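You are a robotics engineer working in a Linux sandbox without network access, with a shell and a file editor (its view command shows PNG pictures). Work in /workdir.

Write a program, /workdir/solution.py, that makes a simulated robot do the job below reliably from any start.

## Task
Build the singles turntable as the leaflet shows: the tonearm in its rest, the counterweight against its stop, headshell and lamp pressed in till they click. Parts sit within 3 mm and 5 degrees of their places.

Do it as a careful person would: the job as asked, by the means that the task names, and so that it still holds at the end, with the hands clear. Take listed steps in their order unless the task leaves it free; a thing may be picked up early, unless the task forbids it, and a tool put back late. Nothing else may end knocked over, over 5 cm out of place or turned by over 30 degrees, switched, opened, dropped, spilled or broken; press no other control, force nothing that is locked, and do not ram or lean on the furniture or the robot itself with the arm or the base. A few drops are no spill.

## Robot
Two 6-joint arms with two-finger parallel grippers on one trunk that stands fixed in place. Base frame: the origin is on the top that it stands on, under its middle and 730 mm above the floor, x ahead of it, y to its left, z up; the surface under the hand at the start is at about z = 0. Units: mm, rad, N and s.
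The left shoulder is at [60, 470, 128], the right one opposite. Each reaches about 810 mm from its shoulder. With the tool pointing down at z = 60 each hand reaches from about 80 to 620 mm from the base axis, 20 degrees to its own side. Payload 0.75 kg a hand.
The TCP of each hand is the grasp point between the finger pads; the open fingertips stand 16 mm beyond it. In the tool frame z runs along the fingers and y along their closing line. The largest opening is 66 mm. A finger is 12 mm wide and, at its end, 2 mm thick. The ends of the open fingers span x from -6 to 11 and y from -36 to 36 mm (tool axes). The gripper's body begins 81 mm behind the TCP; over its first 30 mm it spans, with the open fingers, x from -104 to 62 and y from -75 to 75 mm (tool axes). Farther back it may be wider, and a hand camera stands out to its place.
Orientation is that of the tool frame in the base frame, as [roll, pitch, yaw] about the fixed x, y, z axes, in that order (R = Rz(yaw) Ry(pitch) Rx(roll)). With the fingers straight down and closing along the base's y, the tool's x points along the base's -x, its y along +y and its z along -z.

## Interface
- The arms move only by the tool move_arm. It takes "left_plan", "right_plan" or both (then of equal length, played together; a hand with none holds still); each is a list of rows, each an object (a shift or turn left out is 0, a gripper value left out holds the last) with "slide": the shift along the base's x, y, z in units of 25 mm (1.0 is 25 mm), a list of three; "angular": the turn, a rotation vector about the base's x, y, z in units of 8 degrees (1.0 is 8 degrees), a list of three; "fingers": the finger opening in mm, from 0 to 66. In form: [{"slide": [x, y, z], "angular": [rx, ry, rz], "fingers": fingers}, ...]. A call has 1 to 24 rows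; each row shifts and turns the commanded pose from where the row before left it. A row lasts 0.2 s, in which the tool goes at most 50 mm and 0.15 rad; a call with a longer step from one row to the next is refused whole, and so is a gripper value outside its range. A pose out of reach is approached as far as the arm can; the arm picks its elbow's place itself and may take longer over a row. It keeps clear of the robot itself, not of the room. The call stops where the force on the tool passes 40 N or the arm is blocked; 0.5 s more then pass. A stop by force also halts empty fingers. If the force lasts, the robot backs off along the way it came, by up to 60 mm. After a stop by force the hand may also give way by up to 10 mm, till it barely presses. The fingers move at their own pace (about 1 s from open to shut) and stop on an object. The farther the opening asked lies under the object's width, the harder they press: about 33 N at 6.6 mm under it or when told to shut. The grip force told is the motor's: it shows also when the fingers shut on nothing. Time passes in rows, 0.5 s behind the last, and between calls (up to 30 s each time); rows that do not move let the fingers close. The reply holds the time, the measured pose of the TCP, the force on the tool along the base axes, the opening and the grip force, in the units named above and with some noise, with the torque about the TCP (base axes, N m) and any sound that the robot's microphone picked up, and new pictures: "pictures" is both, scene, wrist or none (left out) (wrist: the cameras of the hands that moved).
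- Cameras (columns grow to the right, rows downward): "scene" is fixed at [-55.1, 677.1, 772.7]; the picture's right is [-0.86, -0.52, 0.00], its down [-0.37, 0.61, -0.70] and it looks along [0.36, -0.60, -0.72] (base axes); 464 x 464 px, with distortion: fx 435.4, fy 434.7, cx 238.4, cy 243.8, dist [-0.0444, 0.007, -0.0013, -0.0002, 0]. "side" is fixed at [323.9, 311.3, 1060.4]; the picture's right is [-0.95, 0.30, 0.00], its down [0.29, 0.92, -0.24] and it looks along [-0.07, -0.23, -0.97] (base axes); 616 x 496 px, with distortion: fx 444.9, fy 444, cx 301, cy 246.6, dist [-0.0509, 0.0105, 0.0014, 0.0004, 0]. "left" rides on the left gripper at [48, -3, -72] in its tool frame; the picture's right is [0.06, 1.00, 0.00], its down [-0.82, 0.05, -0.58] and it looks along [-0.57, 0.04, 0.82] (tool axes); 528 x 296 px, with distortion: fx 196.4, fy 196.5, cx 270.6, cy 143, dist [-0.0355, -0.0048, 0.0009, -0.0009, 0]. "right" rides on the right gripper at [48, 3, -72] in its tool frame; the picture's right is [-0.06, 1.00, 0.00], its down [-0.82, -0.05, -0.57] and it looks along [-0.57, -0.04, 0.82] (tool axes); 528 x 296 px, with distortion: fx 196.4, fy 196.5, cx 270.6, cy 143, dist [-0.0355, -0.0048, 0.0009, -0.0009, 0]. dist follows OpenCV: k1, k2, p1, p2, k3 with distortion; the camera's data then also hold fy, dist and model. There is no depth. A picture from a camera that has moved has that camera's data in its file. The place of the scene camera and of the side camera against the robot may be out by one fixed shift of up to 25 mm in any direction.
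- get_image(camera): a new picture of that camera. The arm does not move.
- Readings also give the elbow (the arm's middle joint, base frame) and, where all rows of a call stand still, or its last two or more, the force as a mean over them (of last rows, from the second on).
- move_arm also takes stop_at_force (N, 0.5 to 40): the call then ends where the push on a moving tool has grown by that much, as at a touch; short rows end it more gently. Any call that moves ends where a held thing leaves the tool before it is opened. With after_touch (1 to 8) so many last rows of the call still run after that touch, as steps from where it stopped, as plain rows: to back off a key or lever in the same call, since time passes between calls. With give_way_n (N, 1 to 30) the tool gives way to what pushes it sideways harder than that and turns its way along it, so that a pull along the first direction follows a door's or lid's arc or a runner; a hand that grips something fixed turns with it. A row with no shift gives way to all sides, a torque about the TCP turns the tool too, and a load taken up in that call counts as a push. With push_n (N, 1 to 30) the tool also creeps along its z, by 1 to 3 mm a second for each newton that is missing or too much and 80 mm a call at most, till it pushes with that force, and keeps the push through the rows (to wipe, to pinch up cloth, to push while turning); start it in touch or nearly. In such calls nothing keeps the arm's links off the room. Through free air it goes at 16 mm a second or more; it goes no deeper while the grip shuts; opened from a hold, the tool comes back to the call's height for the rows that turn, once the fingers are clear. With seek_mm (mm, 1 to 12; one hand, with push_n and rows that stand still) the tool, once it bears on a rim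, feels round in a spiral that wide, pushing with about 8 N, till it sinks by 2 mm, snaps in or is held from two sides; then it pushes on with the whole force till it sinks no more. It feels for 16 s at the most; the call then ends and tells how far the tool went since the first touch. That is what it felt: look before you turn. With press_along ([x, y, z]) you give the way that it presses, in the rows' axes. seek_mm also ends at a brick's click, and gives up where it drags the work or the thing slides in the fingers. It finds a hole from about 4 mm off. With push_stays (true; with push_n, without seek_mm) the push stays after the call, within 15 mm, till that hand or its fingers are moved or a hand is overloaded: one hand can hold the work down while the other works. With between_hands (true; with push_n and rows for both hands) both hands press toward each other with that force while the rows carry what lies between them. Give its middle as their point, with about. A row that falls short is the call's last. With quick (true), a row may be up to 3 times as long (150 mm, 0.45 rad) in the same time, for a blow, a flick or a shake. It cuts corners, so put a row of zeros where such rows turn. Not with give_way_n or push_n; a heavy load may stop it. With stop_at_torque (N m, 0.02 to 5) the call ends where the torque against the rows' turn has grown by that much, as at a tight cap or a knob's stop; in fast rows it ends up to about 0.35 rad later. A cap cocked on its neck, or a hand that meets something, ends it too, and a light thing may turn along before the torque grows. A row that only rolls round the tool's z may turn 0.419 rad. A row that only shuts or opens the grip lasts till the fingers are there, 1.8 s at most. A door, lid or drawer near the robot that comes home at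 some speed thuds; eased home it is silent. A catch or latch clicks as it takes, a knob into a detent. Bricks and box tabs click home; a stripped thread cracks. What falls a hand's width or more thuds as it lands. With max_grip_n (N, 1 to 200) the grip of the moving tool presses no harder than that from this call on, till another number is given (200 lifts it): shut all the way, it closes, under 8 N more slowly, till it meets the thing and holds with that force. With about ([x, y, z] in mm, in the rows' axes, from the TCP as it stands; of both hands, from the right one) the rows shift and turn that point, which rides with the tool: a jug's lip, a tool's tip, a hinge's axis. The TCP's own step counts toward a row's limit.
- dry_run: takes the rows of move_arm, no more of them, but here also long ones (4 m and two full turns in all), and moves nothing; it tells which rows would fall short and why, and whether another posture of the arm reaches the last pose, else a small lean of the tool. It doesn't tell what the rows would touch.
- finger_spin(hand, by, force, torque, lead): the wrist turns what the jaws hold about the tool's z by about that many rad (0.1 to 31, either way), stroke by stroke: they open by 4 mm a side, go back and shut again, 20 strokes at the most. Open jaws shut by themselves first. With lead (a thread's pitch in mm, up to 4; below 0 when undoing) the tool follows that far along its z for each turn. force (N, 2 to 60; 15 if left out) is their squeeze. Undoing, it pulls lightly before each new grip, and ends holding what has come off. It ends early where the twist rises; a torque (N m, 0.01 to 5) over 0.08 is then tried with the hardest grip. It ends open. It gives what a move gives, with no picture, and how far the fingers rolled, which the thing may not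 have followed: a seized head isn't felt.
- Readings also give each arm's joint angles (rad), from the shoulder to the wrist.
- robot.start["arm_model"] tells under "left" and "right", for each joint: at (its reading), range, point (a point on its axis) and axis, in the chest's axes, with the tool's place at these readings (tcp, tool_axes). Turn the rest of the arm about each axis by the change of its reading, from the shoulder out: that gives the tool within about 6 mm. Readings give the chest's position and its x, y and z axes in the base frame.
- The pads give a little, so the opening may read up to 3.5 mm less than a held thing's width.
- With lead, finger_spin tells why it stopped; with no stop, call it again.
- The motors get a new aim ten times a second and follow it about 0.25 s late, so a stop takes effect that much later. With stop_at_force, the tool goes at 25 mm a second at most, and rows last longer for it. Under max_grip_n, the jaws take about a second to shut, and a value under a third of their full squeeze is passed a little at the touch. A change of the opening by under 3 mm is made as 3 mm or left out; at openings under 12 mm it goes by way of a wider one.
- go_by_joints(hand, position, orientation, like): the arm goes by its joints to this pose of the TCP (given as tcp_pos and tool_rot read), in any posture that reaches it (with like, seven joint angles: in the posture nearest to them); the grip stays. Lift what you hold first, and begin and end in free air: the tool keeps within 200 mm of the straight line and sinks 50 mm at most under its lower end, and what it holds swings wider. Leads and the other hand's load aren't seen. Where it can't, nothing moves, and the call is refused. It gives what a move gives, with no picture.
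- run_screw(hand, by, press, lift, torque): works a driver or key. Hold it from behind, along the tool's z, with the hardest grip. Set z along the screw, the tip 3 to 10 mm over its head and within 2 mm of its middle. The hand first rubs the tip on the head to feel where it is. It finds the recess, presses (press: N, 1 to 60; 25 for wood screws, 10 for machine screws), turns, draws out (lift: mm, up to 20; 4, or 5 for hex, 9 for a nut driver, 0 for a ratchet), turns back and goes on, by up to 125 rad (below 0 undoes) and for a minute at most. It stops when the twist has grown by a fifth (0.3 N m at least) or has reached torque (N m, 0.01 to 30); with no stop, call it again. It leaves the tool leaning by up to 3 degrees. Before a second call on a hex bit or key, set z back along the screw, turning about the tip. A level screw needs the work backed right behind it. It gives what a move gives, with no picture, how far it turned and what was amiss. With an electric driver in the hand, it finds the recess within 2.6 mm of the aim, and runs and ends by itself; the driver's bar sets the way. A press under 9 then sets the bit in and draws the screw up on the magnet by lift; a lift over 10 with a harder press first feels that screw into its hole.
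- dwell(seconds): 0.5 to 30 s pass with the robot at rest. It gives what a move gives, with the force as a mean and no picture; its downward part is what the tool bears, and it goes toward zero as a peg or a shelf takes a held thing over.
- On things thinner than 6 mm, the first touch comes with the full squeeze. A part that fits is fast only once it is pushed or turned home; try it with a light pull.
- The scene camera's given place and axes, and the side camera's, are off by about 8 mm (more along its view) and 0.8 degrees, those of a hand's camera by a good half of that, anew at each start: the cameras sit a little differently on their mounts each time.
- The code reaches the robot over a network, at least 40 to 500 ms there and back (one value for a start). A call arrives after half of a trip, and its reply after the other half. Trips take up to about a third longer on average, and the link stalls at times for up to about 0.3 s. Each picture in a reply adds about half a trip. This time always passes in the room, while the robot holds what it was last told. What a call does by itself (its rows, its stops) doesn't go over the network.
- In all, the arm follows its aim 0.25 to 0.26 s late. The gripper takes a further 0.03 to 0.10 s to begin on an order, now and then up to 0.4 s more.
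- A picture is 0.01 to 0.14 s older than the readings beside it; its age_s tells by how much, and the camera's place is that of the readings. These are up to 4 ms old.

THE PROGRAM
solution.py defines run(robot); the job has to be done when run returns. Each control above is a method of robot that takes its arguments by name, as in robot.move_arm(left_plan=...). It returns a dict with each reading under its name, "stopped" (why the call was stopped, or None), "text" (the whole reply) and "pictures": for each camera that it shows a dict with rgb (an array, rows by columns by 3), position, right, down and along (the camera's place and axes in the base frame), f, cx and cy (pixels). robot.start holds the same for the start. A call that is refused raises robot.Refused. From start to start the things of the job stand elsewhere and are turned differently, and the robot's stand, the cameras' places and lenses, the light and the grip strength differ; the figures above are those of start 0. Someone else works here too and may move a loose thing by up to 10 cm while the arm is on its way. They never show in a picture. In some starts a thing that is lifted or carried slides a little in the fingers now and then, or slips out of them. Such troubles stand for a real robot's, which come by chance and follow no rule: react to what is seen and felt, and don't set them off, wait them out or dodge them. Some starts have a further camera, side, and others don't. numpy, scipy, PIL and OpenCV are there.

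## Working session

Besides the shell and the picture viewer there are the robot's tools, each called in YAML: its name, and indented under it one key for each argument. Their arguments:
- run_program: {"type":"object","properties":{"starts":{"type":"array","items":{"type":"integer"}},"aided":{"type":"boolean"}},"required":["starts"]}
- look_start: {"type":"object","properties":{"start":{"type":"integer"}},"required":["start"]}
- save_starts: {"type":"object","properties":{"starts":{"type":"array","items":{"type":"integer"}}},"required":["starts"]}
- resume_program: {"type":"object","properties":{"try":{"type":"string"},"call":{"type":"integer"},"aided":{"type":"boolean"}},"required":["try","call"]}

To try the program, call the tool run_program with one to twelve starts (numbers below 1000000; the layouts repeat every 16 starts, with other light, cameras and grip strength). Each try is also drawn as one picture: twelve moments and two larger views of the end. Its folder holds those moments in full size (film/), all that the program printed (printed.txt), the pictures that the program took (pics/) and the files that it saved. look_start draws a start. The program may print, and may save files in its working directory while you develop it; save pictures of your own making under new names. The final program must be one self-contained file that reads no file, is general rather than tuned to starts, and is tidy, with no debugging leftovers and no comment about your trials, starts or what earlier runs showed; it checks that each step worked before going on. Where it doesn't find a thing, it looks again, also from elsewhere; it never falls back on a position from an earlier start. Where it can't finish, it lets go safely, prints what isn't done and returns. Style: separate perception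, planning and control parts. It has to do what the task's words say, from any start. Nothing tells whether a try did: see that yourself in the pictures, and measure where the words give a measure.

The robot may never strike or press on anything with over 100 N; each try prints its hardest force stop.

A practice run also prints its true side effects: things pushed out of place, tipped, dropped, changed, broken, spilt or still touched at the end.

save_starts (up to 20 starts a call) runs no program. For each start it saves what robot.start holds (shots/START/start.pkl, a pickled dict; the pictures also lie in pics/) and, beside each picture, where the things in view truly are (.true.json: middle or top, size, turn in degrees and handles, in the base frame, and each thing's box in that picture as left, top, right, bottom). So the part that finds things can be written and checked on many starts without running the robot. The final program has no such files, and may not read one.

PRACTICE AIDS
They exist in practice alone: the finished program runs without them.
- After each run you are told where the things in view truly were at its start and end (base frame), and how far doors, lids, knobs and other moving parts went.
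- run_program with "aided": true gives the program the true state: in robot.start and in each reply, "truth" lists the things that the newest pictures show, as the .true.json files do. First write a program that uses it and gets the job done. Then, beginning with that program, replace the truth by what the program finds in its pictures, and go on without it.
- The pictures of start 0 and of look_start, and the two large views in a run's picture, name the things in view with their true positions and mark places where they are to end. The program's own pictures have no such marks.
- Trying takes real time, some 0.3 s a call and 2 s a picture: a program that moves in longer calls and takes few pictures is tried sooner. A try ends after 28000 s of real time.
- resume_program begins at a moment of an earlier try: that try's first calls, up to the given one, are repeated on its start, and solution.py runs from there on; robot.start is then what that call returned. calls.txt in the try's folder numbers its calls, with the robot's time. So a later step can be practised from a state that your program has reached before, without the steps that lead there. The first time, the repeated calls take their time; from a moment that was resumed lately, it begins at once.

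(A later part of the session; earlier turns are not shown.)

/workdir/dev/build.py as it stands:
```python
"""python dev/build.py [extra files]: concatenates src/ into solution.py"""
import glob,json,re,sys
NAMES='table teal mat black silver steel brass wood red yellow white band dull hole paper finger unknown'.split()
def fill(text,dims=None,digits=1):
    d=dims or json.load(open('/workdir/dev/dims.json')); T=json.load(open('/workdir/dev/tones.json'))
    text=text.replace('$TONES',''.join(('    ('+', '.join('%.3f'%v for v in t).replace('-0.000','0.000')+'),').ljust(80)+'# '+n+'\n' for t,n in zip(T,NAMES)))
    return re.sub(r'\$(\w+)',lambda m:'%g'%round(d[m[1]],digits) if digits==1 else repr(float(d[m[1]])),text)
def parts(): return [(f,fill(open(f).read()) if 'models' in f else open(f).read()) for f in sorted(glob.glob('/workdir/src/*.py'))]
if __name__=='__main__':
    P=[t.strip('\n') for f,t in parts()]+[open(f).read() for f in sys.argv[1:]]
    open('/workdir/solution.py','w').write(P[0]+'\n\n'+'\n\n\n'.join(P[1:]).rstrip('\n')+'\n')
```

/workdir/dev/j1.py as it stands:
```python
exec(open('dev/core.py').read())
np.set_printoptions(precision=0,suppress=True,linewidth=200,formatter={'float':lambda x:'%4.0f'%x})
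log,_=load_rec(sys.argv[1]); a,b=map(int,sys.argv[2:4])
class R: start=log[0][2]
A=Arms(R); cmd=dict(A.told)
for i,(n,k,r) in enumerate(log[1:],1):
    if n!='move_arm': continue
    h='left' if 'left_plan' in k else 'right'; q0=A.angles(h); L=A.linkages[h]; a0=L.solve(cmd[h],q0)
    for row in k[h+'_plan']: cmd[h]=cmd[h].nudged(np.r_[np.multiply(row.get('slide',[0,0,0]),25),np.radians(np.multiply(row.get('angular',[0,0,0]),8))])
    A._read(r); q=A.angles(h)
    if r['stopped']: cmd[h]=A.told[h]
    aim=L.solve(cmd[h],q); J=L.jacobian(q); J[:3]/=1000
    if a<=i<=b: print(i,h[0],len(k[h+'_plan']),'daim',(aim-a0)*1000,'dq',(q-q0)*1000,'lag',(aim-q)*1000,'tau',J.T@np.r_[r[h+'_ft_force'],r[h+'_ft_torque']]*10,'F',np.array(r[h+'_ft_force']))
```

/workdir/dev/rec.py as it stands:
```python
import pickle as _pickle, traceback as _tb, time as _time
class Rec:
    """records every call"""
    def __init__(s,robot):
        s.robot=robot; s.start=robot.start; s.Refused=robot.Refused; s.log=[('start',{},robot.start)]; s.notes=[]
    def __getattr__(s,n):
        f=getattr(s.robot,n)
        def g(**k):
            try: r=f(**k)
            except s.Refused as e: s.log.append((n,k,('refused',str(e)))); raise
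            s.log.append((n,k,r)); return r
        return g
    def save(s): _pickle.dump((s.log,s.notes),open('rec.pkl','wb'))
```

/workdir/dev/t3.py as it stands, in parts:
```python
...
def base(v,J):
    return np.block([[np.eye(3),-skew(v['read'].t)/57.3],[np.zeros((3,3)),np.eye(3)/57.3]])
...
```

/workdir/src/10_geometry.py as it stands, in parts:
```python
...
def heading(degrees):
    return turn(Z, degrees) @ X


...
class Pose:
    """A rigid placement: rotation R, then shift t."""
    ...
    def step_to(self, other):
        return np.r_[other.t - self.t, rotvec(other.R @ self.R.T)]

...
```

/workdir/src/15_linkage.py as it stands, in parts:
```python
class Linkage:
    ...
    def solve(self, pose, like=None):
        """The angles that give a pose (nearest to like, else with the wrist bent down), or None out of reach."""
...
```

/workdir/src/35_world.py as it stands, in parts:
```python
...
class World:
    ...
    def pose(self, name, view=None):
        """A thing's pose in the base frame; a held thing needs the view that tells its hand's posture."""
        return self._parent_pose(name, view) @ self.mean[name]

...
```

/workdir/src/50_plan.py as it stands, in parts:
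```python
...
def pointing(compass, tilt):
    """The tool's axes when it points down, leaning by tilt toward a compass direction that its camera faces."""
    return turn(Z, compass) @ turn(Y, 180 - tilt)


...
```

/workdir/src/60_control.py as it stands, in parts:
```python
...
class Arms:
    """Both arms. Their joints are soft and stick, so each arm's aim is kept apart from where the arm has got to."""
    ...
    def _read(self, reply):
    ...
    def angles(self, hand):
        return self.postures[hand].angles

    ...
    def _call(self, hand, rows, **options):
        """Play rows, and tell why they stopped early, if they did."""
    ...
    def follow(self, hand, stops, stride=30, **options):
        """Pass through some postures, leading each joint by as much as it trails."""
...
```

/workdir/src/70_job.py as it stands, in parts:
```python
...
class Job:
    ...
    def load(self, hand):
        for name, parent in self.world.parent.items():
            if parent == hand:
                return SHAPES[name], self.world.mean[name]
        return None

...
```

```bash
cd /workdir && sed -i "s/,'tau',J.T@np.r_\[r\[h+'_ft_force'\],r\[h+'_ft_torque'\]\]\*10,'F'/,'q23',q[1:3]*100,'F'/" dev/j1.py && python dev/j1.py 013_start4 109 187 | cut -c1-170
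```

```text
109 r 1 daim [  42  -23  346  -22 -328   45] dq [   4    4   76  -14 -136    4] lag [   0    0    0    0    0    0] q23 [  68  100] F [   2    6    3]
110 r 2 daim [  -0   36   31   -1  -36    6] dq [   0   -7   28   -4  -53    9] lag [  -0   43    3    3   17   -3] q23 [  67  103] F [   5   13   18]
111 r 2 daim [   0    0    0    0    0    0] dq [  -1   19    9    2   12   -1] lag [   1   24   -6    2    5   -2] q23 [  69  104] F [   2    7    7]
112 r 5 daim [   8 -163   52    0  101    1] dq [   6 -110   37   -0  101   -1] lag [   3  -30    9    2    6   -1] q23 [  58  108] F [   5   14    0]
114 r 22 daim [-848 -426  791   32  297 -301] dq [-843 -494  781   39  335 -303] lag [  -2   38   19   -5  -33    1] q23 [   8  186] F [   1    2    3]
116 r 20 daim [ 312   37   68 -358   -8 2534] dq [ 319   67   50 -372   21 2520] lag [  -8    8   38    9  -62   14] q23 [  15  191] F [   1    1    4]
118 r 15 daim [-418 -151   53  422 -269 -1976] dq [-408 -144   70  412 -305 -1934] lag [ -17    2   20   20  -26  -27] q23 [   1  198] F [   9    3    1]
119 r 2 daim [   0    0    0    0    0    0] dq [  -5   -0    1    8   -1   -9] lag [ -13    3   19   12  -25  -19] q23 [   1  198] F [   8    3    1]
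121 r 3 daim [   7   83   66  -10 -125  -13] dq [   2   46   70  -12 -118   -4] lag [  -8   40   16   13  -32  -28] q23 [   5  205] F [   3    1    4]
123 r 2 daim [   3   41   31    1  -78   -2] dq [   3   38   38    0  -84   -2] lag [  -8   44    9   14  -26  -28] q23 [   9  209] F [   2   -0    4]
124 r 2 daim [   0    0    0    0    0    0] dq [   0    2    2   -0   -2   -7] lag [  -8   42    7   14  -24  -21] q23 [   9  209] F [   1    0    6]
125 r 4 daim [  -0 -113  -77   -1  159    3] dq [  -0  -67  -74   -2  151   -3] lag [  -8   -4    4   14  -17  -15] q23 [   3  201] F [  -0   -0   -6]
127 r 14 daim [ 676  536 -873   -2  362  547] dq [ 674  527 -887  -10  368  542] lag [  -5    4   19   22  -23  -10] q23 [  55  113] F [  -8  -12   -4]
129 r 1 daim [  -1  -64   44   12  -44  -13] dq [   2  -18   20    7  -34   -3] lag [  -8  -42   42   27  -33  -20] q23 [  53  115] F [   9   13    2]
131 r 1 daim [  -0    0   12   -0    0   -2] dq [  -1   -3   14    1   -1   -4] lag [  -8  -39   41   26  -31  -18] q23 [  53  116] F [   8   12    0]
132 r 1 daim [   0   52   -0   -0   -0    0] dq [   1    5    8    0   -5    1] lag [  -9    9   33   25  -27  -18] q23 [  54  117] F [   2    3    4]
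133 r 1 daim [  -3  -56    0    0    0   -0] dq [  -0   -3   -1    1    0   -0] lag [ -12  -44   34   25  -27  -18] q23 [  53  117] F [   6    8   -1]
134 r 1 daim [   0    0    0    0    0    0] dq [   5  -34  132  -15 -161   15] lag [ -17  -10  -98   40  134  -33] q23 [  50  130] F [  14    6    9]
135 r 2 daim [   0   -0    0    0    0    0] dq [  24   -1   16   17   -2    1] lag [ -41   -9 -114   23  136  -34] q23 [  50  132] F [   2    3    2]
136 r 5 daim [  -1  -44 -144    0  176    7] dq [   4  -40  -87   -2  162   13] lag [ -46  -14 -171   25  150  -40] q23 [  46  123] F [   0    0   -6]
138 r 16 daim [-530  -46  312  -40   82 -1038] dq [-546  -82  293   -5   74 -1053] lag [ -30   22 -153  -10  158  -25] q23 [  38  152] F [   2    1    4]
140 r 20 daim [ 260   -6   82 -387  -14 2383] dq [ 272   43   15 -396   70 2430] lag [ -42  -27  -85   -1   75  -71] q23 [  42  154] F [   0   -1    2]
142 r 15 daim [-301 -235  222  445 -338 -1751] dq [-297 -243  275  424 -408 -1776] lag [ -46  -19 -138   19  145  -46] q23 [  18  181] F [  10    5   -0]
143 r 2 daim [   0    0    0    0    0    0] dq [  -3   -1    2    3   -4   -9] lag [ -43  -18 -141   17  149  -37] q23 [  17  181] F [  10    5    0]
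145 r 3 daim [  15   51  102  -28 -136   -0] dq [  14   36   82  -21 -135    5] lag [ -42   -4 -121   11  147  -43] q23 [  21  190] F [   2    1    4]
147 r 2 daim [  -0   29   35   -0  -66    1] dq [   1   33   30   -2  -65   -0] lag [ -44   -7 -116   12  146  -42] q23 [  24  193] F [   2    2    4]
148 r 1 daim [  -5    0   -0    1   -9    3] dq [  -6    4    0    3   -6   -3] lag [ -43  -11 -116   10  143  -35] q23 [  25  193] F [  -0   -0    3]
149 r 1 daim [   8    3  -22   -0   24    4] dq [   0    1   -3   -2   11    2] lag [ -35  -10 -135   12  155  -34] q23 [  25  192] F [  -7   -4   -1]
150 r 1 daim [   4    1   -7    0   -0    3] dq [   6    1  -13   -2    4    9] lag [ -38  -10 -129   13  151  -40] q23 [  25  191] F [  -8   -4   -1]
151 r 1 daim [  -8   -2   18   -1    1   -9] dq [  -2    2    1    2    1   -4] lag [ -44  -14 -112   11  150  -45] q23 [  25  191] F [   2    2    3]
152 r 2 daim [   0    0    0    0    0    0] dq [   0   -0    1   -1    1    1] lag [ -44  -13 -113   13  149  -46] q23 [  25  191] F [   0    1    4]
153 r 4 daim [  -0  -81 -103    2  148    1] dq [  -1  -69  -67   -2  146   -2] lag [ -43  -25 -149   16  150  -42] q23 [  18  185] F [   0   -0   -7]
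155 r 10 daim [ 427  693 -1154  -14  487  293] dq [ 415  591 -1011  -14  426  274] lag [ -31   77 -292   17  211  -22] q23 [  77   83] F [ -12  -12   -4]
157 r 3 daim [  14 -122   94   15  -50   19] dq [  19  -68   54    7  -28   23] lag [ -36   23 -251   25  189  -26] q23 [  70   89] F [  13   15    0]
159 r 1 daim [  -0   -5   23   -1   17   -9] dq [   1   -3   14    2   10  -11] lag [ -37   20 -243   22  196  -24] q23 [  70   90] F [  11   13   -1]
160 r 1 daim [   0   -2   10    0  -18   12] dq [   0   -1    2   -2   -1    9] lag [ -37   19 -235   24  179  -21] q23 [  70   90] F [  10   11    1]
161 r 1 daim [  -0   -2   10    0  -12   -0] dq [   1   -1    6   -0  -13    3] lag [ -37   17 -231   24  180  -25] q23 [  70   91] F [  12   14    1]
162 r 1 daim [  -0    0   -0   -0   16   -6] dq [  -0   -1    5    3   14   -3] lag [ -37   18 -237   21  183  -28] q23 [  70   92] F [   1    1   -6]
163 r 1 daim [ -14    2   -3   23  -25   -8] dq [  -7   -2    2   13  -23   -8] lag [ -43   23 -242   31  181  -28] q23 [  70   92] F [   1    3   -3]
164 r 1 daim [  97 -206  560  -41 -382  113] dq [  54 -184  318  -10 -201   85] lag [   0    0    0    0    0    0] q23 [  51  124] F [   1    3   -1]
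165 r 2 daim [   0    0    0    0    0    0] dq [  -0   -1    2    2   -2   -1] lag [   0    1   -2   -2    2    1] q23 [  51  124] F [   1    2    1]
166 r 5 daim [   0  -64 -126   -0  163    0] dq [  -0  -28 -133    0  170   -4] lag [   1  -35    5   -2   -5    5] q23 [  48  110] F [  -1   -1   -5]
168 r 9 daim [-230 -438  894   52 -114 -805] dq [-236 -463  870   62  -85 -806] lag [   7  -10   28  -13  -34    6] q23 [   2  197] F [   7    6    1]
170 r 20 daim [ 314  186 -101 -317  155 2502] dq [ 331  167  -85 -344  158 2505] lag [ -10    9   12   15  -37    4] q23 [  19  189] F [  -4   -8   -0]
172 r 15 daim [-271 -375  336  293 -424 -1772] dq [-277 -369  331  307 -437 -1763] lag [  -4    3   17    1  -24   -6] q23 [ -18  222] F [   6    6    0]
173 r 2 daim [   0    0    0    0    0    0] dq [  -1   -2    1    1   -1   -4] lag [  -3    5   16   -0  -23   -2] q23 [ -18  222] F [   6    5   -0]
175 r 3 daim [  17   80   72  -31 -142   22] dq [   5   49   77  -21 -139    5] lag [   9   36   11  -10  -25   15] q23 [ -13  230] F [   2    0    4]
177 r 2 daim [   7   51   33   -2  -86   11] dq [   6   46   38   -5  -89   10] lag [  10   41    6   -7  -22   16] q23 [  -9  234] F [   2    0    4]
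178 r 2 daim [   0    0    0    0    0    0] dq [   2    3    2    0   -3   -0] lag [   8   38    4   -7  -19   16] q23 [  -8  234] F [   1   -0    6]
179 r 4 daim [   0 -126  -83    0  182   -1] dq [   4  -99  -67   -1  173   12] lag [   4   10  -12   -6   -9    3] q23 [ -18  227] F [   0    0   -7]
181 r 14 daim [ 549  497 -666   16  202  389] dq [ 552  488 -688    1  204  399] lag [   1   20   10    9  -12   -7] q23 [  30  158] F [   2    2    4]
183 r 2 daim [ -31  -52  -24   14   36  -30] dq [ -24  -12   -6   12   24  -29] lag [  -7  -20   -8   11    1   -8] q23 [  29  158] F [  -1   -1   -6]
185 r 1 daim [  -2    0    0    0  -17   -0] dq [  -3   -2   -4    3  -12   -4] lag [  -5  -18   -5    8   -4   -4] q23 [  29  157] F [   0    5   -2]
186 r 1 daim [  -0    0   20  -12   -0    9] dq [  -0   -1    3   -8   -0    6] lag [  -5  -17   12    4   -4   -1] q23 [  29  158] F [   4   10    0]
187 r 1 daim [   9    0    6   -0   -0    0] dq [   3   -0    7   -3   -2    5] lag [   1  -16   12    7   -2   -5] q23 [  29  158] F [   4    9   -0]
```

```bash
cd /workdir && cat > dev/e_lag.py <<'EOF'
def run(robot):
    rec=Rec(robot); A=Arms(rec); h='right'; L=A.linkages[h]; rng=np.random.default_rng(0); out=[]
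    A.follow('left',[A.linkages['left'].solve(Pose(pointing(0,0),(290,470,240)))])
    def at(r,b,z,c,t=0): return Pose(pointing(c,t),L.base.t*[1,1,0]+r*heading(b)+z*Z)
    cmd=[A.told[h]]
    def go(P,tag,stride=30):
        # exact Cartesian bookkeeping, no lead
        a,b=L.solve(cmd[0]),L.solve(P); n=1
        while True:
            ps=[L.pose(q) for q in np.linspace(a,b,n+1)]; st=np.array([u.step_to(v) for u,v in zip(ps,ps[1:])])
            if np.linalg.norm(st.reshape(-1,2,3)/[[stride],[stride/260]],axis=2).max()<1: break
            n+=1
        A._call(h,[{"slide":list(s[:3]/25),"angular":list(np.degrees(s[3:])/8)} for s in st]); cmd[0]=P
        out.append((tag,a,b,A.angles(h),A.reply[h+'_ft_force']))
    def probe(P,tag):
        q=L.solve(P); d=np.array([20,45,30,25,25,20])/1000
        go(L.pose(q-1.5*d),tag+' far'); go(L.pose(q+0.3*d),tag+' +',15); go(L.pose(q-1.3*d),tag+' -',15)
    try:
        for k in range(2):
            for r,b,z,c in ((400,50,190,0),(260,30,170,0),(330,40,170,0),(400,50,170,0),(480,60,170,0),(560,60,170,0),(400,50,170,140),(400,50,170,-40),(400,50,280,0),(400,50,190,0)):
                probe(at(r,b,z,c),f'{k} r{r} z{z} c{c}')
            P=at(400,50,190,0)
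            r=rec.go_by_joints(hand=h,position=list(P.t),orientation=list(Rotation.from_matrix(P.R).as_euler('xyz'))); A._read(r); print(r['stopped'],r['text'][-300:],A.told[h].step_to(P)*[1,1,1,1e3,1e3,1e3]); cmd[0]=P
    except Exception: _tb.print_exc()
    _pickle.dump(out,open('out.pkl','wb'))
EOF
python dev/build.py dev/rec.py dev/e_lag.py
```

```text
(no output)
```

run_program:
  starts: [4]

```text
start 4: the program ran to its end; ended at 27 s after 16 calls; force stops 0; side effects: none; picture: runs/014_start4/film.png
truly, at the start (base frame, mm): spoked platter middle [334.0, 333.0, 12.0], turned -16.0 degrees; spindle hub middle [358.0, -218.0, 55.0], turned 4.0 degrees; tonearm middle [341.0, -366.0, 45.0], turned -98.0 degrees; centre adapter middle [216.0, -185.0, 17.0], turned -43.0 degrees; counterweight middle [402.0, -305.0, 32.0], turned -98.0 degrees; headshell middle [262.0, -285.0, 35.0], turned -98.0 degrees; stylus lamp middle [291.0, -246.0, 24.0], turned -144.0 degrees; turntable plinth middle [275.0, 50.0, 54.0], turned -90.0 degrees; parts board middle [334.0, -290.0, 31.0], turned -98.0 degrees; turntable leaflet middle [615.0, 52.0, 133.0], turned -91.0 degrees
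truly, at the end (base frame, mm): spoked platter middle [334.0, 333.0, 12.0], turned -16.0 degrees; spindle hub middle [358.0, -218.0, 55.0], turned 4.0 degrees; tonearm middle [341.0, -366.0, 45.0], turned -98.0 degrees; centre adapter middle [216.0, -185.0, 17.0], turned -43.0 degrees; counterweight middle [402.0, -305.0, 32.0], turned -98.0 degrees; headshell middle [262.0, -285.0, 35.0], turned -98.0 degrees; stylus lamp middle [291.0, -246.0, 24.0], turned -144.0 degrees; turntable plinth middle [275.0, 50.0, 54.0], turned -90.0 degrees; parts board middle [334.0, -290.0, 31.0], turned -98.0 degrees; turntable leaflet middle [615.0, 52.0, 133.0], turned -91.0 degrees
Traceback (most recent call last):
  File "solution.py", line 1906, in run
    probe(at(r,b,z,c),f'{k} r{r} z{z} c{c}')
    ~~~~~^^^^^^^^^^^^^^^^^^^^^^^^^^^^^^^^^^^
  File "solution.py", line 1902, in probe
    go(L.pose(q-1.5*d),tag+' far'); go(L.pose(q+0.3*d),tag+' +',15); go(L.pose(q-1.3*d),tag+' -',15)
              ~^~~~~~
TypeError: unsupported operand type(s) for -: 'NoneType' and 'float'
```

```bash
cd /workdir && cat > dev/j2.py <<'EOF'
import pickle,sys,numpy as np
np.set_printoptions(precision=0,suppress=True,linewidth=200,formatter={'float':lambda x:'%4.0f'%x})
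o=pickle.load(open(f'runs/{sys.argv[1]}/out.pkl','rb'))
for f,p,m in zip(o[0::3],o[1::3],o[2::3]):
    lp,lm=(p[2]-p[3])*1e3,(m[2]-m[3])*1e3; c=(lp+lm)/2
    print(f[0][:-4].ljust(19),'centre',c,'half',(lp-lm)/2,'far',((f[2]-f[3])*1e3-c)*np.sign(f[2]-f[1]))
EOF
python dev/j2.py 014_start4
```

```text
0 r400 z190 c0      centre [  -4   -3  -13    6    7   -4] half [   2   15   15    3    1    3] far [   3   12   20    9   16    4]
0 r260 z170 c0      centre [  -1    5   -3   -1   -6   -1] half [   3   16    8    4    5    1] far [  -4   20   13    6    1   -6]
0 r330 z170 c0      centre [  -2    6  -10    3    2   -3] half [   4   14    9    2    5    8] far [   1   13   13    1    2   -2]
0 r400 z170 c0      centre [  -4   -2  -16    5    8   -5] half [   4   21    3    3    8    6] far [   4   22   19    4    7    4]
0 r480 z170 c0      centre [  -5   -6  -20    6    8   -6] half [   2   21    1    2    7    1] far [   2   25   23   -1   18    4]
```

```bash
cd /workdir; ls; wc -l src/*.py dev/*.py; ls runs
```

```text
dev
pics
runs
shots
solution.py
src
start0
tab.py
    18 src/00_head.py
   306 src/10_geometry.py
    68 src/15_linkage.py
   151 src/20_models.py
   201 src/30_camera.py
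   283 src/35_world.py
   210 src/40_find.py
   275 src/50_plan.py
   125 src/60_control.py
   201 src/70_job.py
    56 dev/ba.py
    33 dev/base.py
    11 dev/build.py
    50 dev/core.py
    29 dev/ctl0.py
    15 dev/e_grip.py
    13 dev/e_joint.py
    14 dev/e_joint2.py
    25 dev/e_lag.py
    38 dev/fing.py
    12 dev/fric.py
    44 dev/gt.py
     5 dev/hooks.py
    13 dev/j1.py
     6 dev/j2.py
    30 dev/kin0.py
     5 dev/model0.py
    17 dev/mont.py
    13 dev/ortho.py
    11 dev/p1.py
    18 dev/p2.py
    58 dev/pmodel.py
    13 dev/rec.py
    12 dev/s1.py
    11 dev/s2.py
    15 dev/s3.py
    11 dev/t1.py
    16 dev/t2.py
    22 dev/t3.py
    12 dev/t4.py
    12 dev/t5.py
    26 dev/t6.py
    23 dev/t7.py
    26 dev/tones.py
   100 dev/trace.py
    10 dev/v1.py
    10 dev/v2.py
     7 dev/v3.py
     7 dev/v4.py
     5 dev/v5.py
    18 dev/v6.py
     7 dev/v7.py
    11 dev/v8.py
    21 dev/v9.py
  2749 total
002_start1
003_start0
004_start1
005_start1
006_start1
006_start2
006_start3
006_start4
006_start5
006_start6
007_start1
008_start10
008_start14
008_start15
008_start2
008_start3
008_start4
008_start7
008_start9
009_start4
010_start4
011_start2
012_start4
013_start4
014_start4
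```

```bash
cd /workdir; cat src/00_head.py src/10_geometry.py src/15_linkage.py
```

```text
"""Assemble the singles turntable with two arms and their hand cameras.

The file has five parts: geometry, the models of the things, perception, planning and control,
followed by the job itself. Lengths are in mm, forces in N, angles in rad unless a name says otherwise.
"""
import copy
import itertools
import re
from dataclasses import dataclass
from functools import cached_property

import cv2
import numpy as np
from scipy.linalg import block_diag
from scipy.spatial import ConvexHull
from scipy.spatial.transform import Rotation
from scipy.stats import qmc

# ======================================================================================
# Geometry
# ======================================================================================

X, Y, Z = np.eye(3)


def unit(v):
    v = np.asarray(v, float)
    return v / np.maximum(np.linalg.norm(v, axis=-1, keepdims=True), 1e-12)


def skew(v):
    return np.array([[0, -v[2], v[1]], [v[2], 0, -v[0]], [-v[1], v[0], 0]], float)


def rot(vector):
    """The rotation matrix of a rotation vector."""
    return cv2.Rodrigues(np.asarray(vector, float))[0]


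def rotvec(matrix):
    return Rotation.from_matrix(matrix).as_rotvec()


def turn(axis, degrees):
    return rot(unit(axis) * np.radians(degrees))


def degrees_between(a, b):
    return float(np.degrees(np.arccos(np.clip(unit(a) @ unit(b), -1, 1))))


def swing(a, b):
    """The least rotation that takes direction a to direction b."""
    a, b = unit(a), unit(b)
    axis = np.cross(a, b)
    if np.linalg.norm(axis) < 1e-9:
        axis = np.cross(a, X if abs(a[0]) < 0.9 else Y)
    return turn(axis, degrees_between(a, b))


def bearing(v):
    """The compass direction of a vector, in degrees from x toward y."""
    return float(np.degrees(np.arctan2(v[1], v[0])))


def heading(degrees):
    return turn(Z, degrees) @ X


def scatter(count, dimensions):
    """Evenly scattered points in the unit cube."""
    return qmc.Halton(dimensions, scramble=False).random(count + 1)[1:]


def directions(count):
    """Unit vectors spread evenly over the sphere."""
    z = 1 - (2 * np.arange(count) + 1) / count
    angles = np.arange(count) * np.pi * (3 - np.sqrt(5))
    return np.c_[np.sqrt(1 - z * z) * np.cos(angles), np.sqrt(1 - z * z) * np.sin(angles), z]


class Pose:
    """A rigid placement: rotation R, then shift t."""

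    def __init__(self, R=None, t=(0, 0, 0)):
        self.R = np.eye(3) if R is None else np.asarray(R, float)
        self.t = np.array(t, float)

    def __matmul__(self, other):
        return Pose(self.R @ other.R, self.R @ other.t + self.t)

    def __call__(self, points):
        return np.asarray(points, float) @ self.R.T + self.t

    @property
    def inv(self):
        return Pose(self.R.T, -self.R.T @ self.t)

    def moved(self, shift):
        return Pose(self.R, self.t + shift)

    def nudged(self, step):
        """Shifted by step[:3] and turned by step[3:] about its own origin, both in the outer axes."""
        return Pose(rot(step[3:]) @ self.R, self.t + step[:3])

    def step_to(self, other):
        return np.r_[other.t - self.t, rotvec(other.R @ self.R.T)]

    def toward(self, other, share):
        return self.nudged(self.step_to(other) * share)


class Cone:
    """A frustum from point a (radius ra) to point b (radius rb), solid or with a bore."""

    def __init__(self, a, b, ra, rb, material, trust=1.0, bore=0.0):
        self.a = np.array(a, float)
        self.length = float(np.linalg.norm(np.subtract(b, a)))
        self.axes = swing(Z, np.subtract(b, a))
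        self.ra, self.rb, self.bore, self.material, self.trust = ra, rb, bore, material, trust
        self.slope = (rb - ra) / self.length
        self.centre = (self.a + b) / 2
        self.reach = float(np.hypot(self.length / 2, max(ra, rb)))

    def placed(self, pose):
        return Cone(pose(self.a), pose(2 * self.centre - self.a), self.ra, self.rb, self.material, self.trust, self.bore)

    def at(self, keys):
        """Surface points for rows of (angle, share of the length, whether in the bore)."""
        radius = np.where(keys[:, 2] > 0, self.bore, self.ra + (self.rb - self.ra) * keys[:, 1])
        local = np.c_[radius * np.cos(keys[:, 0]), radius * np.sin(keys[:, 0]), self.length * keys[:, 1]]
        return local @ self.axes.T + self.a

    def outline(self, eye, spacing):
        """Keys and tangents of points along the rims and the two silhouette lines."""
        eye = (eye - self.a) @ self.axes
        keys, tangents = [], []
        for end, inner, radius in ((0, 0, self.ra), (1, 0, self.rb), (0, 1, self.bore), (1, 1, self.bore)):
            if radius > 0 and (end or self.length > 0.3):
                angles = np.linspace(0, 2 * np.pi, max(8, int(2 * np.pi * radius / spacing)), endpoint=False)
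                keys.append(np.c_[angles, np.tile([end, inner], (len(angles), 1))])
                tangents.append(np.c_[-np.sin(angles), np.cos(angles), 0 * angles])
        cosine = (self.ra + self.slope * eye[2]) / max(np.hypot(eye[0], eye[1]), 1e-6)
        if abs(cosine) < 1 and self.length > 2:
            count = max(1, int(self.length / spacing))
            shares = (np.arange(count) + 0.5) / count
            for sign in (-1, 1):
                angle = np.arctan2(eye[1], eye[0]) + sign * np.arccos(cosine)
                keys.append(np.c_[np.full(count, angle), shares, 0 * shares])
                tangents.append(np.tile([self.slope * np.cos(angle), self.slope * np.sin(angle), 1], (count, 1)))
        return np.vstack(keys), unit(np.vstack(tangents)) @ self.axes.T

    def hit(self, eye, rays):
        """The distance along each ray to the solid (inf for a miss) and the normal there."""
        o, d = (eye - self.a) @ self.axes, rays @ self.axes
        upper = o[2] > self.length / 2
        with np.errstate(all="ignore"):
            side = self._wall(o, d, self.ra, self.slope, -1)
            inner = self._wall(o, d, self.bore, 0, 1) if self.bore else np.inf
            cap = (self.length * upper - o[2]) / d[:, 2]
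            radius = np.hypot(o[0] + cap * d[:, 0], o[1] + cap * d[:, 1])
            cap = np.where((radius >= self.bore) & (radius <= (self.rb if upper else self.ra)) & (cap > 0), cap, np.inf)
        distance = np.minimum(np.minimum(side, inner), cap)
        p = o + d * np.where(np.isfinite(distance), distance, 0)[:, None]
        normal = unit(np.c_[p[:, :2], -self.slope * np.hypot(p[:, 0], p[:, 1])])
        normal[inner < side] *= -1
        normal[cap == distance] = Z if upper else -Z
        return distance, normal @ self.axes.T

    def _wall(self, o, d, radius, slope, sign):
        r = radius + slope * o[2]
        a = d[:, 0] ** 2 + d[:, 1] ** 2 - (slope * d[:, 2]) ** 2
        b = o[0] * d[:, 0] + o[1] * d[:, 1] - r * slope * d[:, 2]
        distance = (sign * np.sqrt(b * b - a * (o[0] ** 2 + o[1] ** 2 - r * r)) - b) / a
        height = o[2] + distance * d[:, 2]
        return np.where((height >= 0) & (height <= self.length) & (distance > 0), distance, np.inf)

    def distance(self, points):
        """About how far the points lie outside the solid."""
        p = (points - self.a) @ self.axes
        along = np.abs(p[:, 2] - self.length / 2) - self.length / 2
        radius = np.hypot(p[:, 0], p[:, 1])
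        across = radius - (self.ra + self.slope * np.clip(p[:, 2], 0, self.length))
        if self.bore:
            across = np.maximum(across, self.bore - radius)
        return np.hypot(np.maximum(along, 0), np.maximum(across, 0)) + np.minimum(np.maximum(along, across), 0)

    def lowest(self, up):
        """The least value of point . up over the solid."""
        along = up @ self.axes[:, 2]
        across = np.sqrt(max(0.0, 1 - along ** 2))
        return self.a @ up + min(-self.ra * across, self.length * along - self.rb * across)


class Hull:
    """A convex solid given by its corners."""

    def __init__(self, corners, material, trust=1.0):
        self.corners, self.material, self.trust = np.array(corners, float), material, trust
        hull = ConvexHull(self.corners)
        self.planes = np.unique(np.round(hull.equations, 6), axis=0)
        self.edges = sorted({tuple(sorted(np.delete(face, k)))
                             for face, plane, others in zip(hull.simplices, hull.equations, hull.neighbors)
                             for k in range(3) if plane[:3] @ hull.equations[others[k], :3] < 0.97})
        self.centre = self.corners.mean(0)
        self.reach = float(np.linalg.norm(self.corners - self.centre, axis=1).max())

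    def placed(self, pose):
        return Hull(pose(self.corners), self.material, self.trust)

    def at(self, keys):
        """Edge points for rows of (corner, corner, share of the way)."""
        a, b = self.corners[keys[:, 0].astype(int)], self.corners[keys[:, 1].astype(int)]
        return a + (b - a) * keys[:, 2:]

    def outline(self, eye, spacing):
        keys, tangents = [], []
        for i, j in self.edges:
            edge = self.corners[j] - self.corners[i]
            count = max(1, int(np.linalg.norm(edge) / spacing))
            keys.append(np.c_[np.full(count, i), np.full(count, j), (np.arange(count) + 0.5) / count])
            tangents.append(np.tile(unit(edge), (count, 1)))
        return np.vstack(keys), np.vstack(tangents)

    def hit(self, eye, rays):
        slant = rays @ self.planes[:, :3].T
        slant[slant == 0] = 1e-12
        crossing = -(self.planes[:, :3] @ eye + self.planes[:, 3]) / slant
        entries = np.where(slant < 0, crossing, -np.inf)
        enter, leave = entries.max(1), np.where(slant > 0, crossing, np.inf).min(1)
        return np.where((enter <= leave) & (enter > 0), enter, np.inf), self.planes[entries.argmax(1), :3]

    def distance(self, points):
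        return (points @ self.planes[:, :3].T + self.planes[:, 3]).max(1)

    def lowest(self, up):
        return float((self.corners @ up).min())


def rod(axis, through, start, end, radius, material, trust=1.0, end_radius=None, bore=0.0):
    """A cylinder (or frustum) along an axis through a point."""
    through = np.asarray(through, float)
    return Cone(through + axis * start, through + axis * end, radius,
                radius if end_radius is None else end_radius, material, trust, bore)


def box(xs, ys, zs, material, trust=1.0):
    return Hull(list(itertools.product(xs, ys, zs)), material, trust)


class Shape:
    """A rigid thing made of solids. A round one is the same at every turn about its z axis."""

    SIDES = directions(80)

    def __init__(self, solids, is_round=False):
        self.solids, self.is_round = solids, is_round
        self.low = np.array([self.lowest(axis) for axis in np.eye(3)])
        self.high = -np.array([self.lowest(-axis) for axis in np.eye(3)])
        self.centre = (self.low + self.high) / 2
        self.reach = max(-self.lowest(-side) - side @ self.centre for side in self.SIDES)

    def lowest(self, up):
        return min(solid.lowest(up) for solid in self.solids)

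    def distance(self, points):
        return np.min([solid.distance(points) for solid in self.solids], 0)

    @cached_property
    def surface(self):
        """Rows of point, normal, material and area, spread over the outside."""
        rows = []
        for solid in self.solids:
            spacing = np.clip(solid.reach / 6, 2.2, 11)
            skin = spacing / 5
            low = np.array([solid.lowest(axis) for axis in np.eye(3)]) - skin
            size = np.array([-solid.lowest(-axis) for axis in np.eye(3)]) + skin - low
            points = low + size * scatter(int(size.prod() / (skin * spacing ** 2)), 3)
            distance = solid.distance(points)
            points, distance = (v[(distance > 0) & (distance < skin)] for v in (points, distance))
            normals = unit(np.stack([solid.distance(points + 0.01 * axis) - distance for axis in np.eye(3)], 1))
            points = points - normals * distance[:, None]
            outside = self.distance(points + 0.04 * normals) > 0.02
            rows.append(np.c_[points, normals, np.tile([solid.material, spacing ** 2], (len(points), 1))][outside])
        return np.vstack(rows)

    @cached_property
    def points(self):
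        """Points on the faces and edges, to test for collisions."""
        edges = [solid.at(solid.outline(solid.centre, np.clip(solid.reach / 6, 3, 8))[0]) for solid in self.solids]
        return np.vstack(edges + [self.surface[::3, :3]])

    @cached_property
    def spots(self):
        """Some surface rows of equal area, and from which of the SIDES each can be seen."""
        surface = self.surface[~np.isin(self.surface[:, 6], NONDESCRIPT)]
        area = np.cumsum(surface[:, 7])
        count = int(np.clip(6 * self.reach, 160, 420))
        spots = surface[np.searchsorted(area, (np.arange(count) + 0.5) / count * area[-1])]
        spots[:, 7] = area[-1] / count
        seen = []
        for side in self.SIDES:
            eye = self.centre + 3000 * side
            sight = spots[:, :3] + 0.3 * spots[:, 3:6] - eye
            depth = np.min([solid.hit(eye, unit(sight))[0] for solid in self.solids], 0)
            seen.append((depth > np.linalg.norm(sight, axis=1) - 1) | (spots[:, 3:6] @ side < 0.05))
        return spots, np.array(seen)


def gap_between(first, second, enough=30.0):
    """About the least distance between two (shape, pose) pairs, if that is under enough."""
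    least = enough
    apart = np.linalg.norm(first[1](first[0].centre) - second[1](second[0].centre))
    if apart < first[0].reach + second[0].reach + enough:
        for (shape, pose), (other, other_pose) in ((first, second), (second, first)):
            points = (pose.inv @ other_pose)(other.points)
            points = points[np.all((points > shape.low - least) & (points < shape.high + least), 1)]
            if len(points):
                least = min(least, shape.distance(points).min())
    return float(least)


def height_over_table(shape, pose):
    return pose.t[2] + shape.lowest(pose.R[2])
class Linkage:
    """The nominal kinematics of one arm. Its six angles follow the right arm's signs on both sides."""

    JOINTS = [0, 1, 3, 4, 5, 6]

    def __init__(self, model, chest):
        points, axes = np.array(model["point"]), np.array(model["axis"])
        side = np.sign(axes[0][2])
        self.signs = np.array([side, 1, 1, side, 1, side])
        self.base = chest @ Pose(t=points[1])
        upper = points[3] - points[1]
        self.lengths = [np.linalg.norm(v) for v in (upper, points[5] - points[3], model["tcp"] - points[5])]
        self.crank = np.arctan2(upper @ np.cross(axes[1], Z), upper[2]) - model["at"][1]
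        self.limits = np.array(model["range"])[self.JOINTS]

    def angles(self, reading):
        return np.array(reading)[self.JOINTS] * self.signs

    def chain(self, q):
        """The point and the axis of each joint, and the tool's pose."""
        swivel = self.base.R @ rot(Z * q[0])
        fore = swivel @ rot(Y * (q[1] + q[2]))
        rolled = fore @ rot(Z * q[3])
        tool = rolled @ rot(Y * q[4]) @ rot(Z * q[5])
        shoulder = self.base.t
        elbow = shoulder + self.lengths[0] * (swivel @ rot(Y * (q[1] + self.crank)))[:, 2]
        wrist = elbow + self.lengths[1] * fore[:, 2]
        points = np.array([shoulder, shoulder, elbow, wrist, wrist, wrist])
        axes = np.array([swivel[:, 2], swivel[:, 1], swivel[:, 1], fore[:, 2], rolled[:, 1], tool[:, 2]])
        return points, axes, Pose(tool, wrist + self.lengths[2] * tool[:, 2])

    def pose(self, q):
        return self.chain(q)[2]

    def jacobian(self, q):
        points, axes, tool = self.chain(q)
        return np.vstack([np.cross(axes, tool.t - points).T, axes.T])

    def solve(self, pose, like=None):
        """The angles that give a pose (nearest to like, else with the wrist bent down), or None out of reach."""
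        upper, fore, hand = self.lengths
        pose = self.base.inv @ pose
        x, y, z = pose.t - hand * pose.R[:, 2]
        span = np.sqrt(x * x + y * y + z * z)
        cosine = (span ** 2 - upper ** 2 - fore ** 2) / (2 * upper * fore)
        if abs(cosine) >= 1:
            return None
        bend = np.arccos(cosine)
        lean = np.arctan2(np.hypot(x, y), z) - np.arctan2(fore * np.sin(bend), upper + fore * cosine)
        swivel = np.arctan2(y, x)
        w = (rot(Z * swivel) @ rot(Y * (lean + bend))).T @ pose.R
        q = np.array([swivel, lean - self.crank, bend + self.crank, np.arctan2(w[1, 2], w[0, 2]),
                      np.arccos(np.clip(w[2, 2], -1, 1)), np.arctan2(w[2, 1], -w[2, 0])])
        if like is None:
            return q
        options = [q, q * [1, 1, 1, 1, -1, 1] + [0, 0, 0, np.pi, 0, np.pi]]
        options = [like + (option - like + np.pi) % (2 * np.pi) - np.pi for option in options]
        return min(options, key=lambda option: np.abs(option - like).sum())

    def room(self, q):
        """How far the posture keeps from the joints' limits and from a straight elbow or wrist."""
        if q is None:
            return -1.0
        points = self.chain(q)[0]
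        return float(min((q - self.limits[:, 0]).min(), (self.limits[:, 1] - q).min(), q[4] - 0.15,
                         q[2] - self.crank - 0.2, (np.hypot(*(points[3] - points[0])[:2]) - 70) / 200))
```

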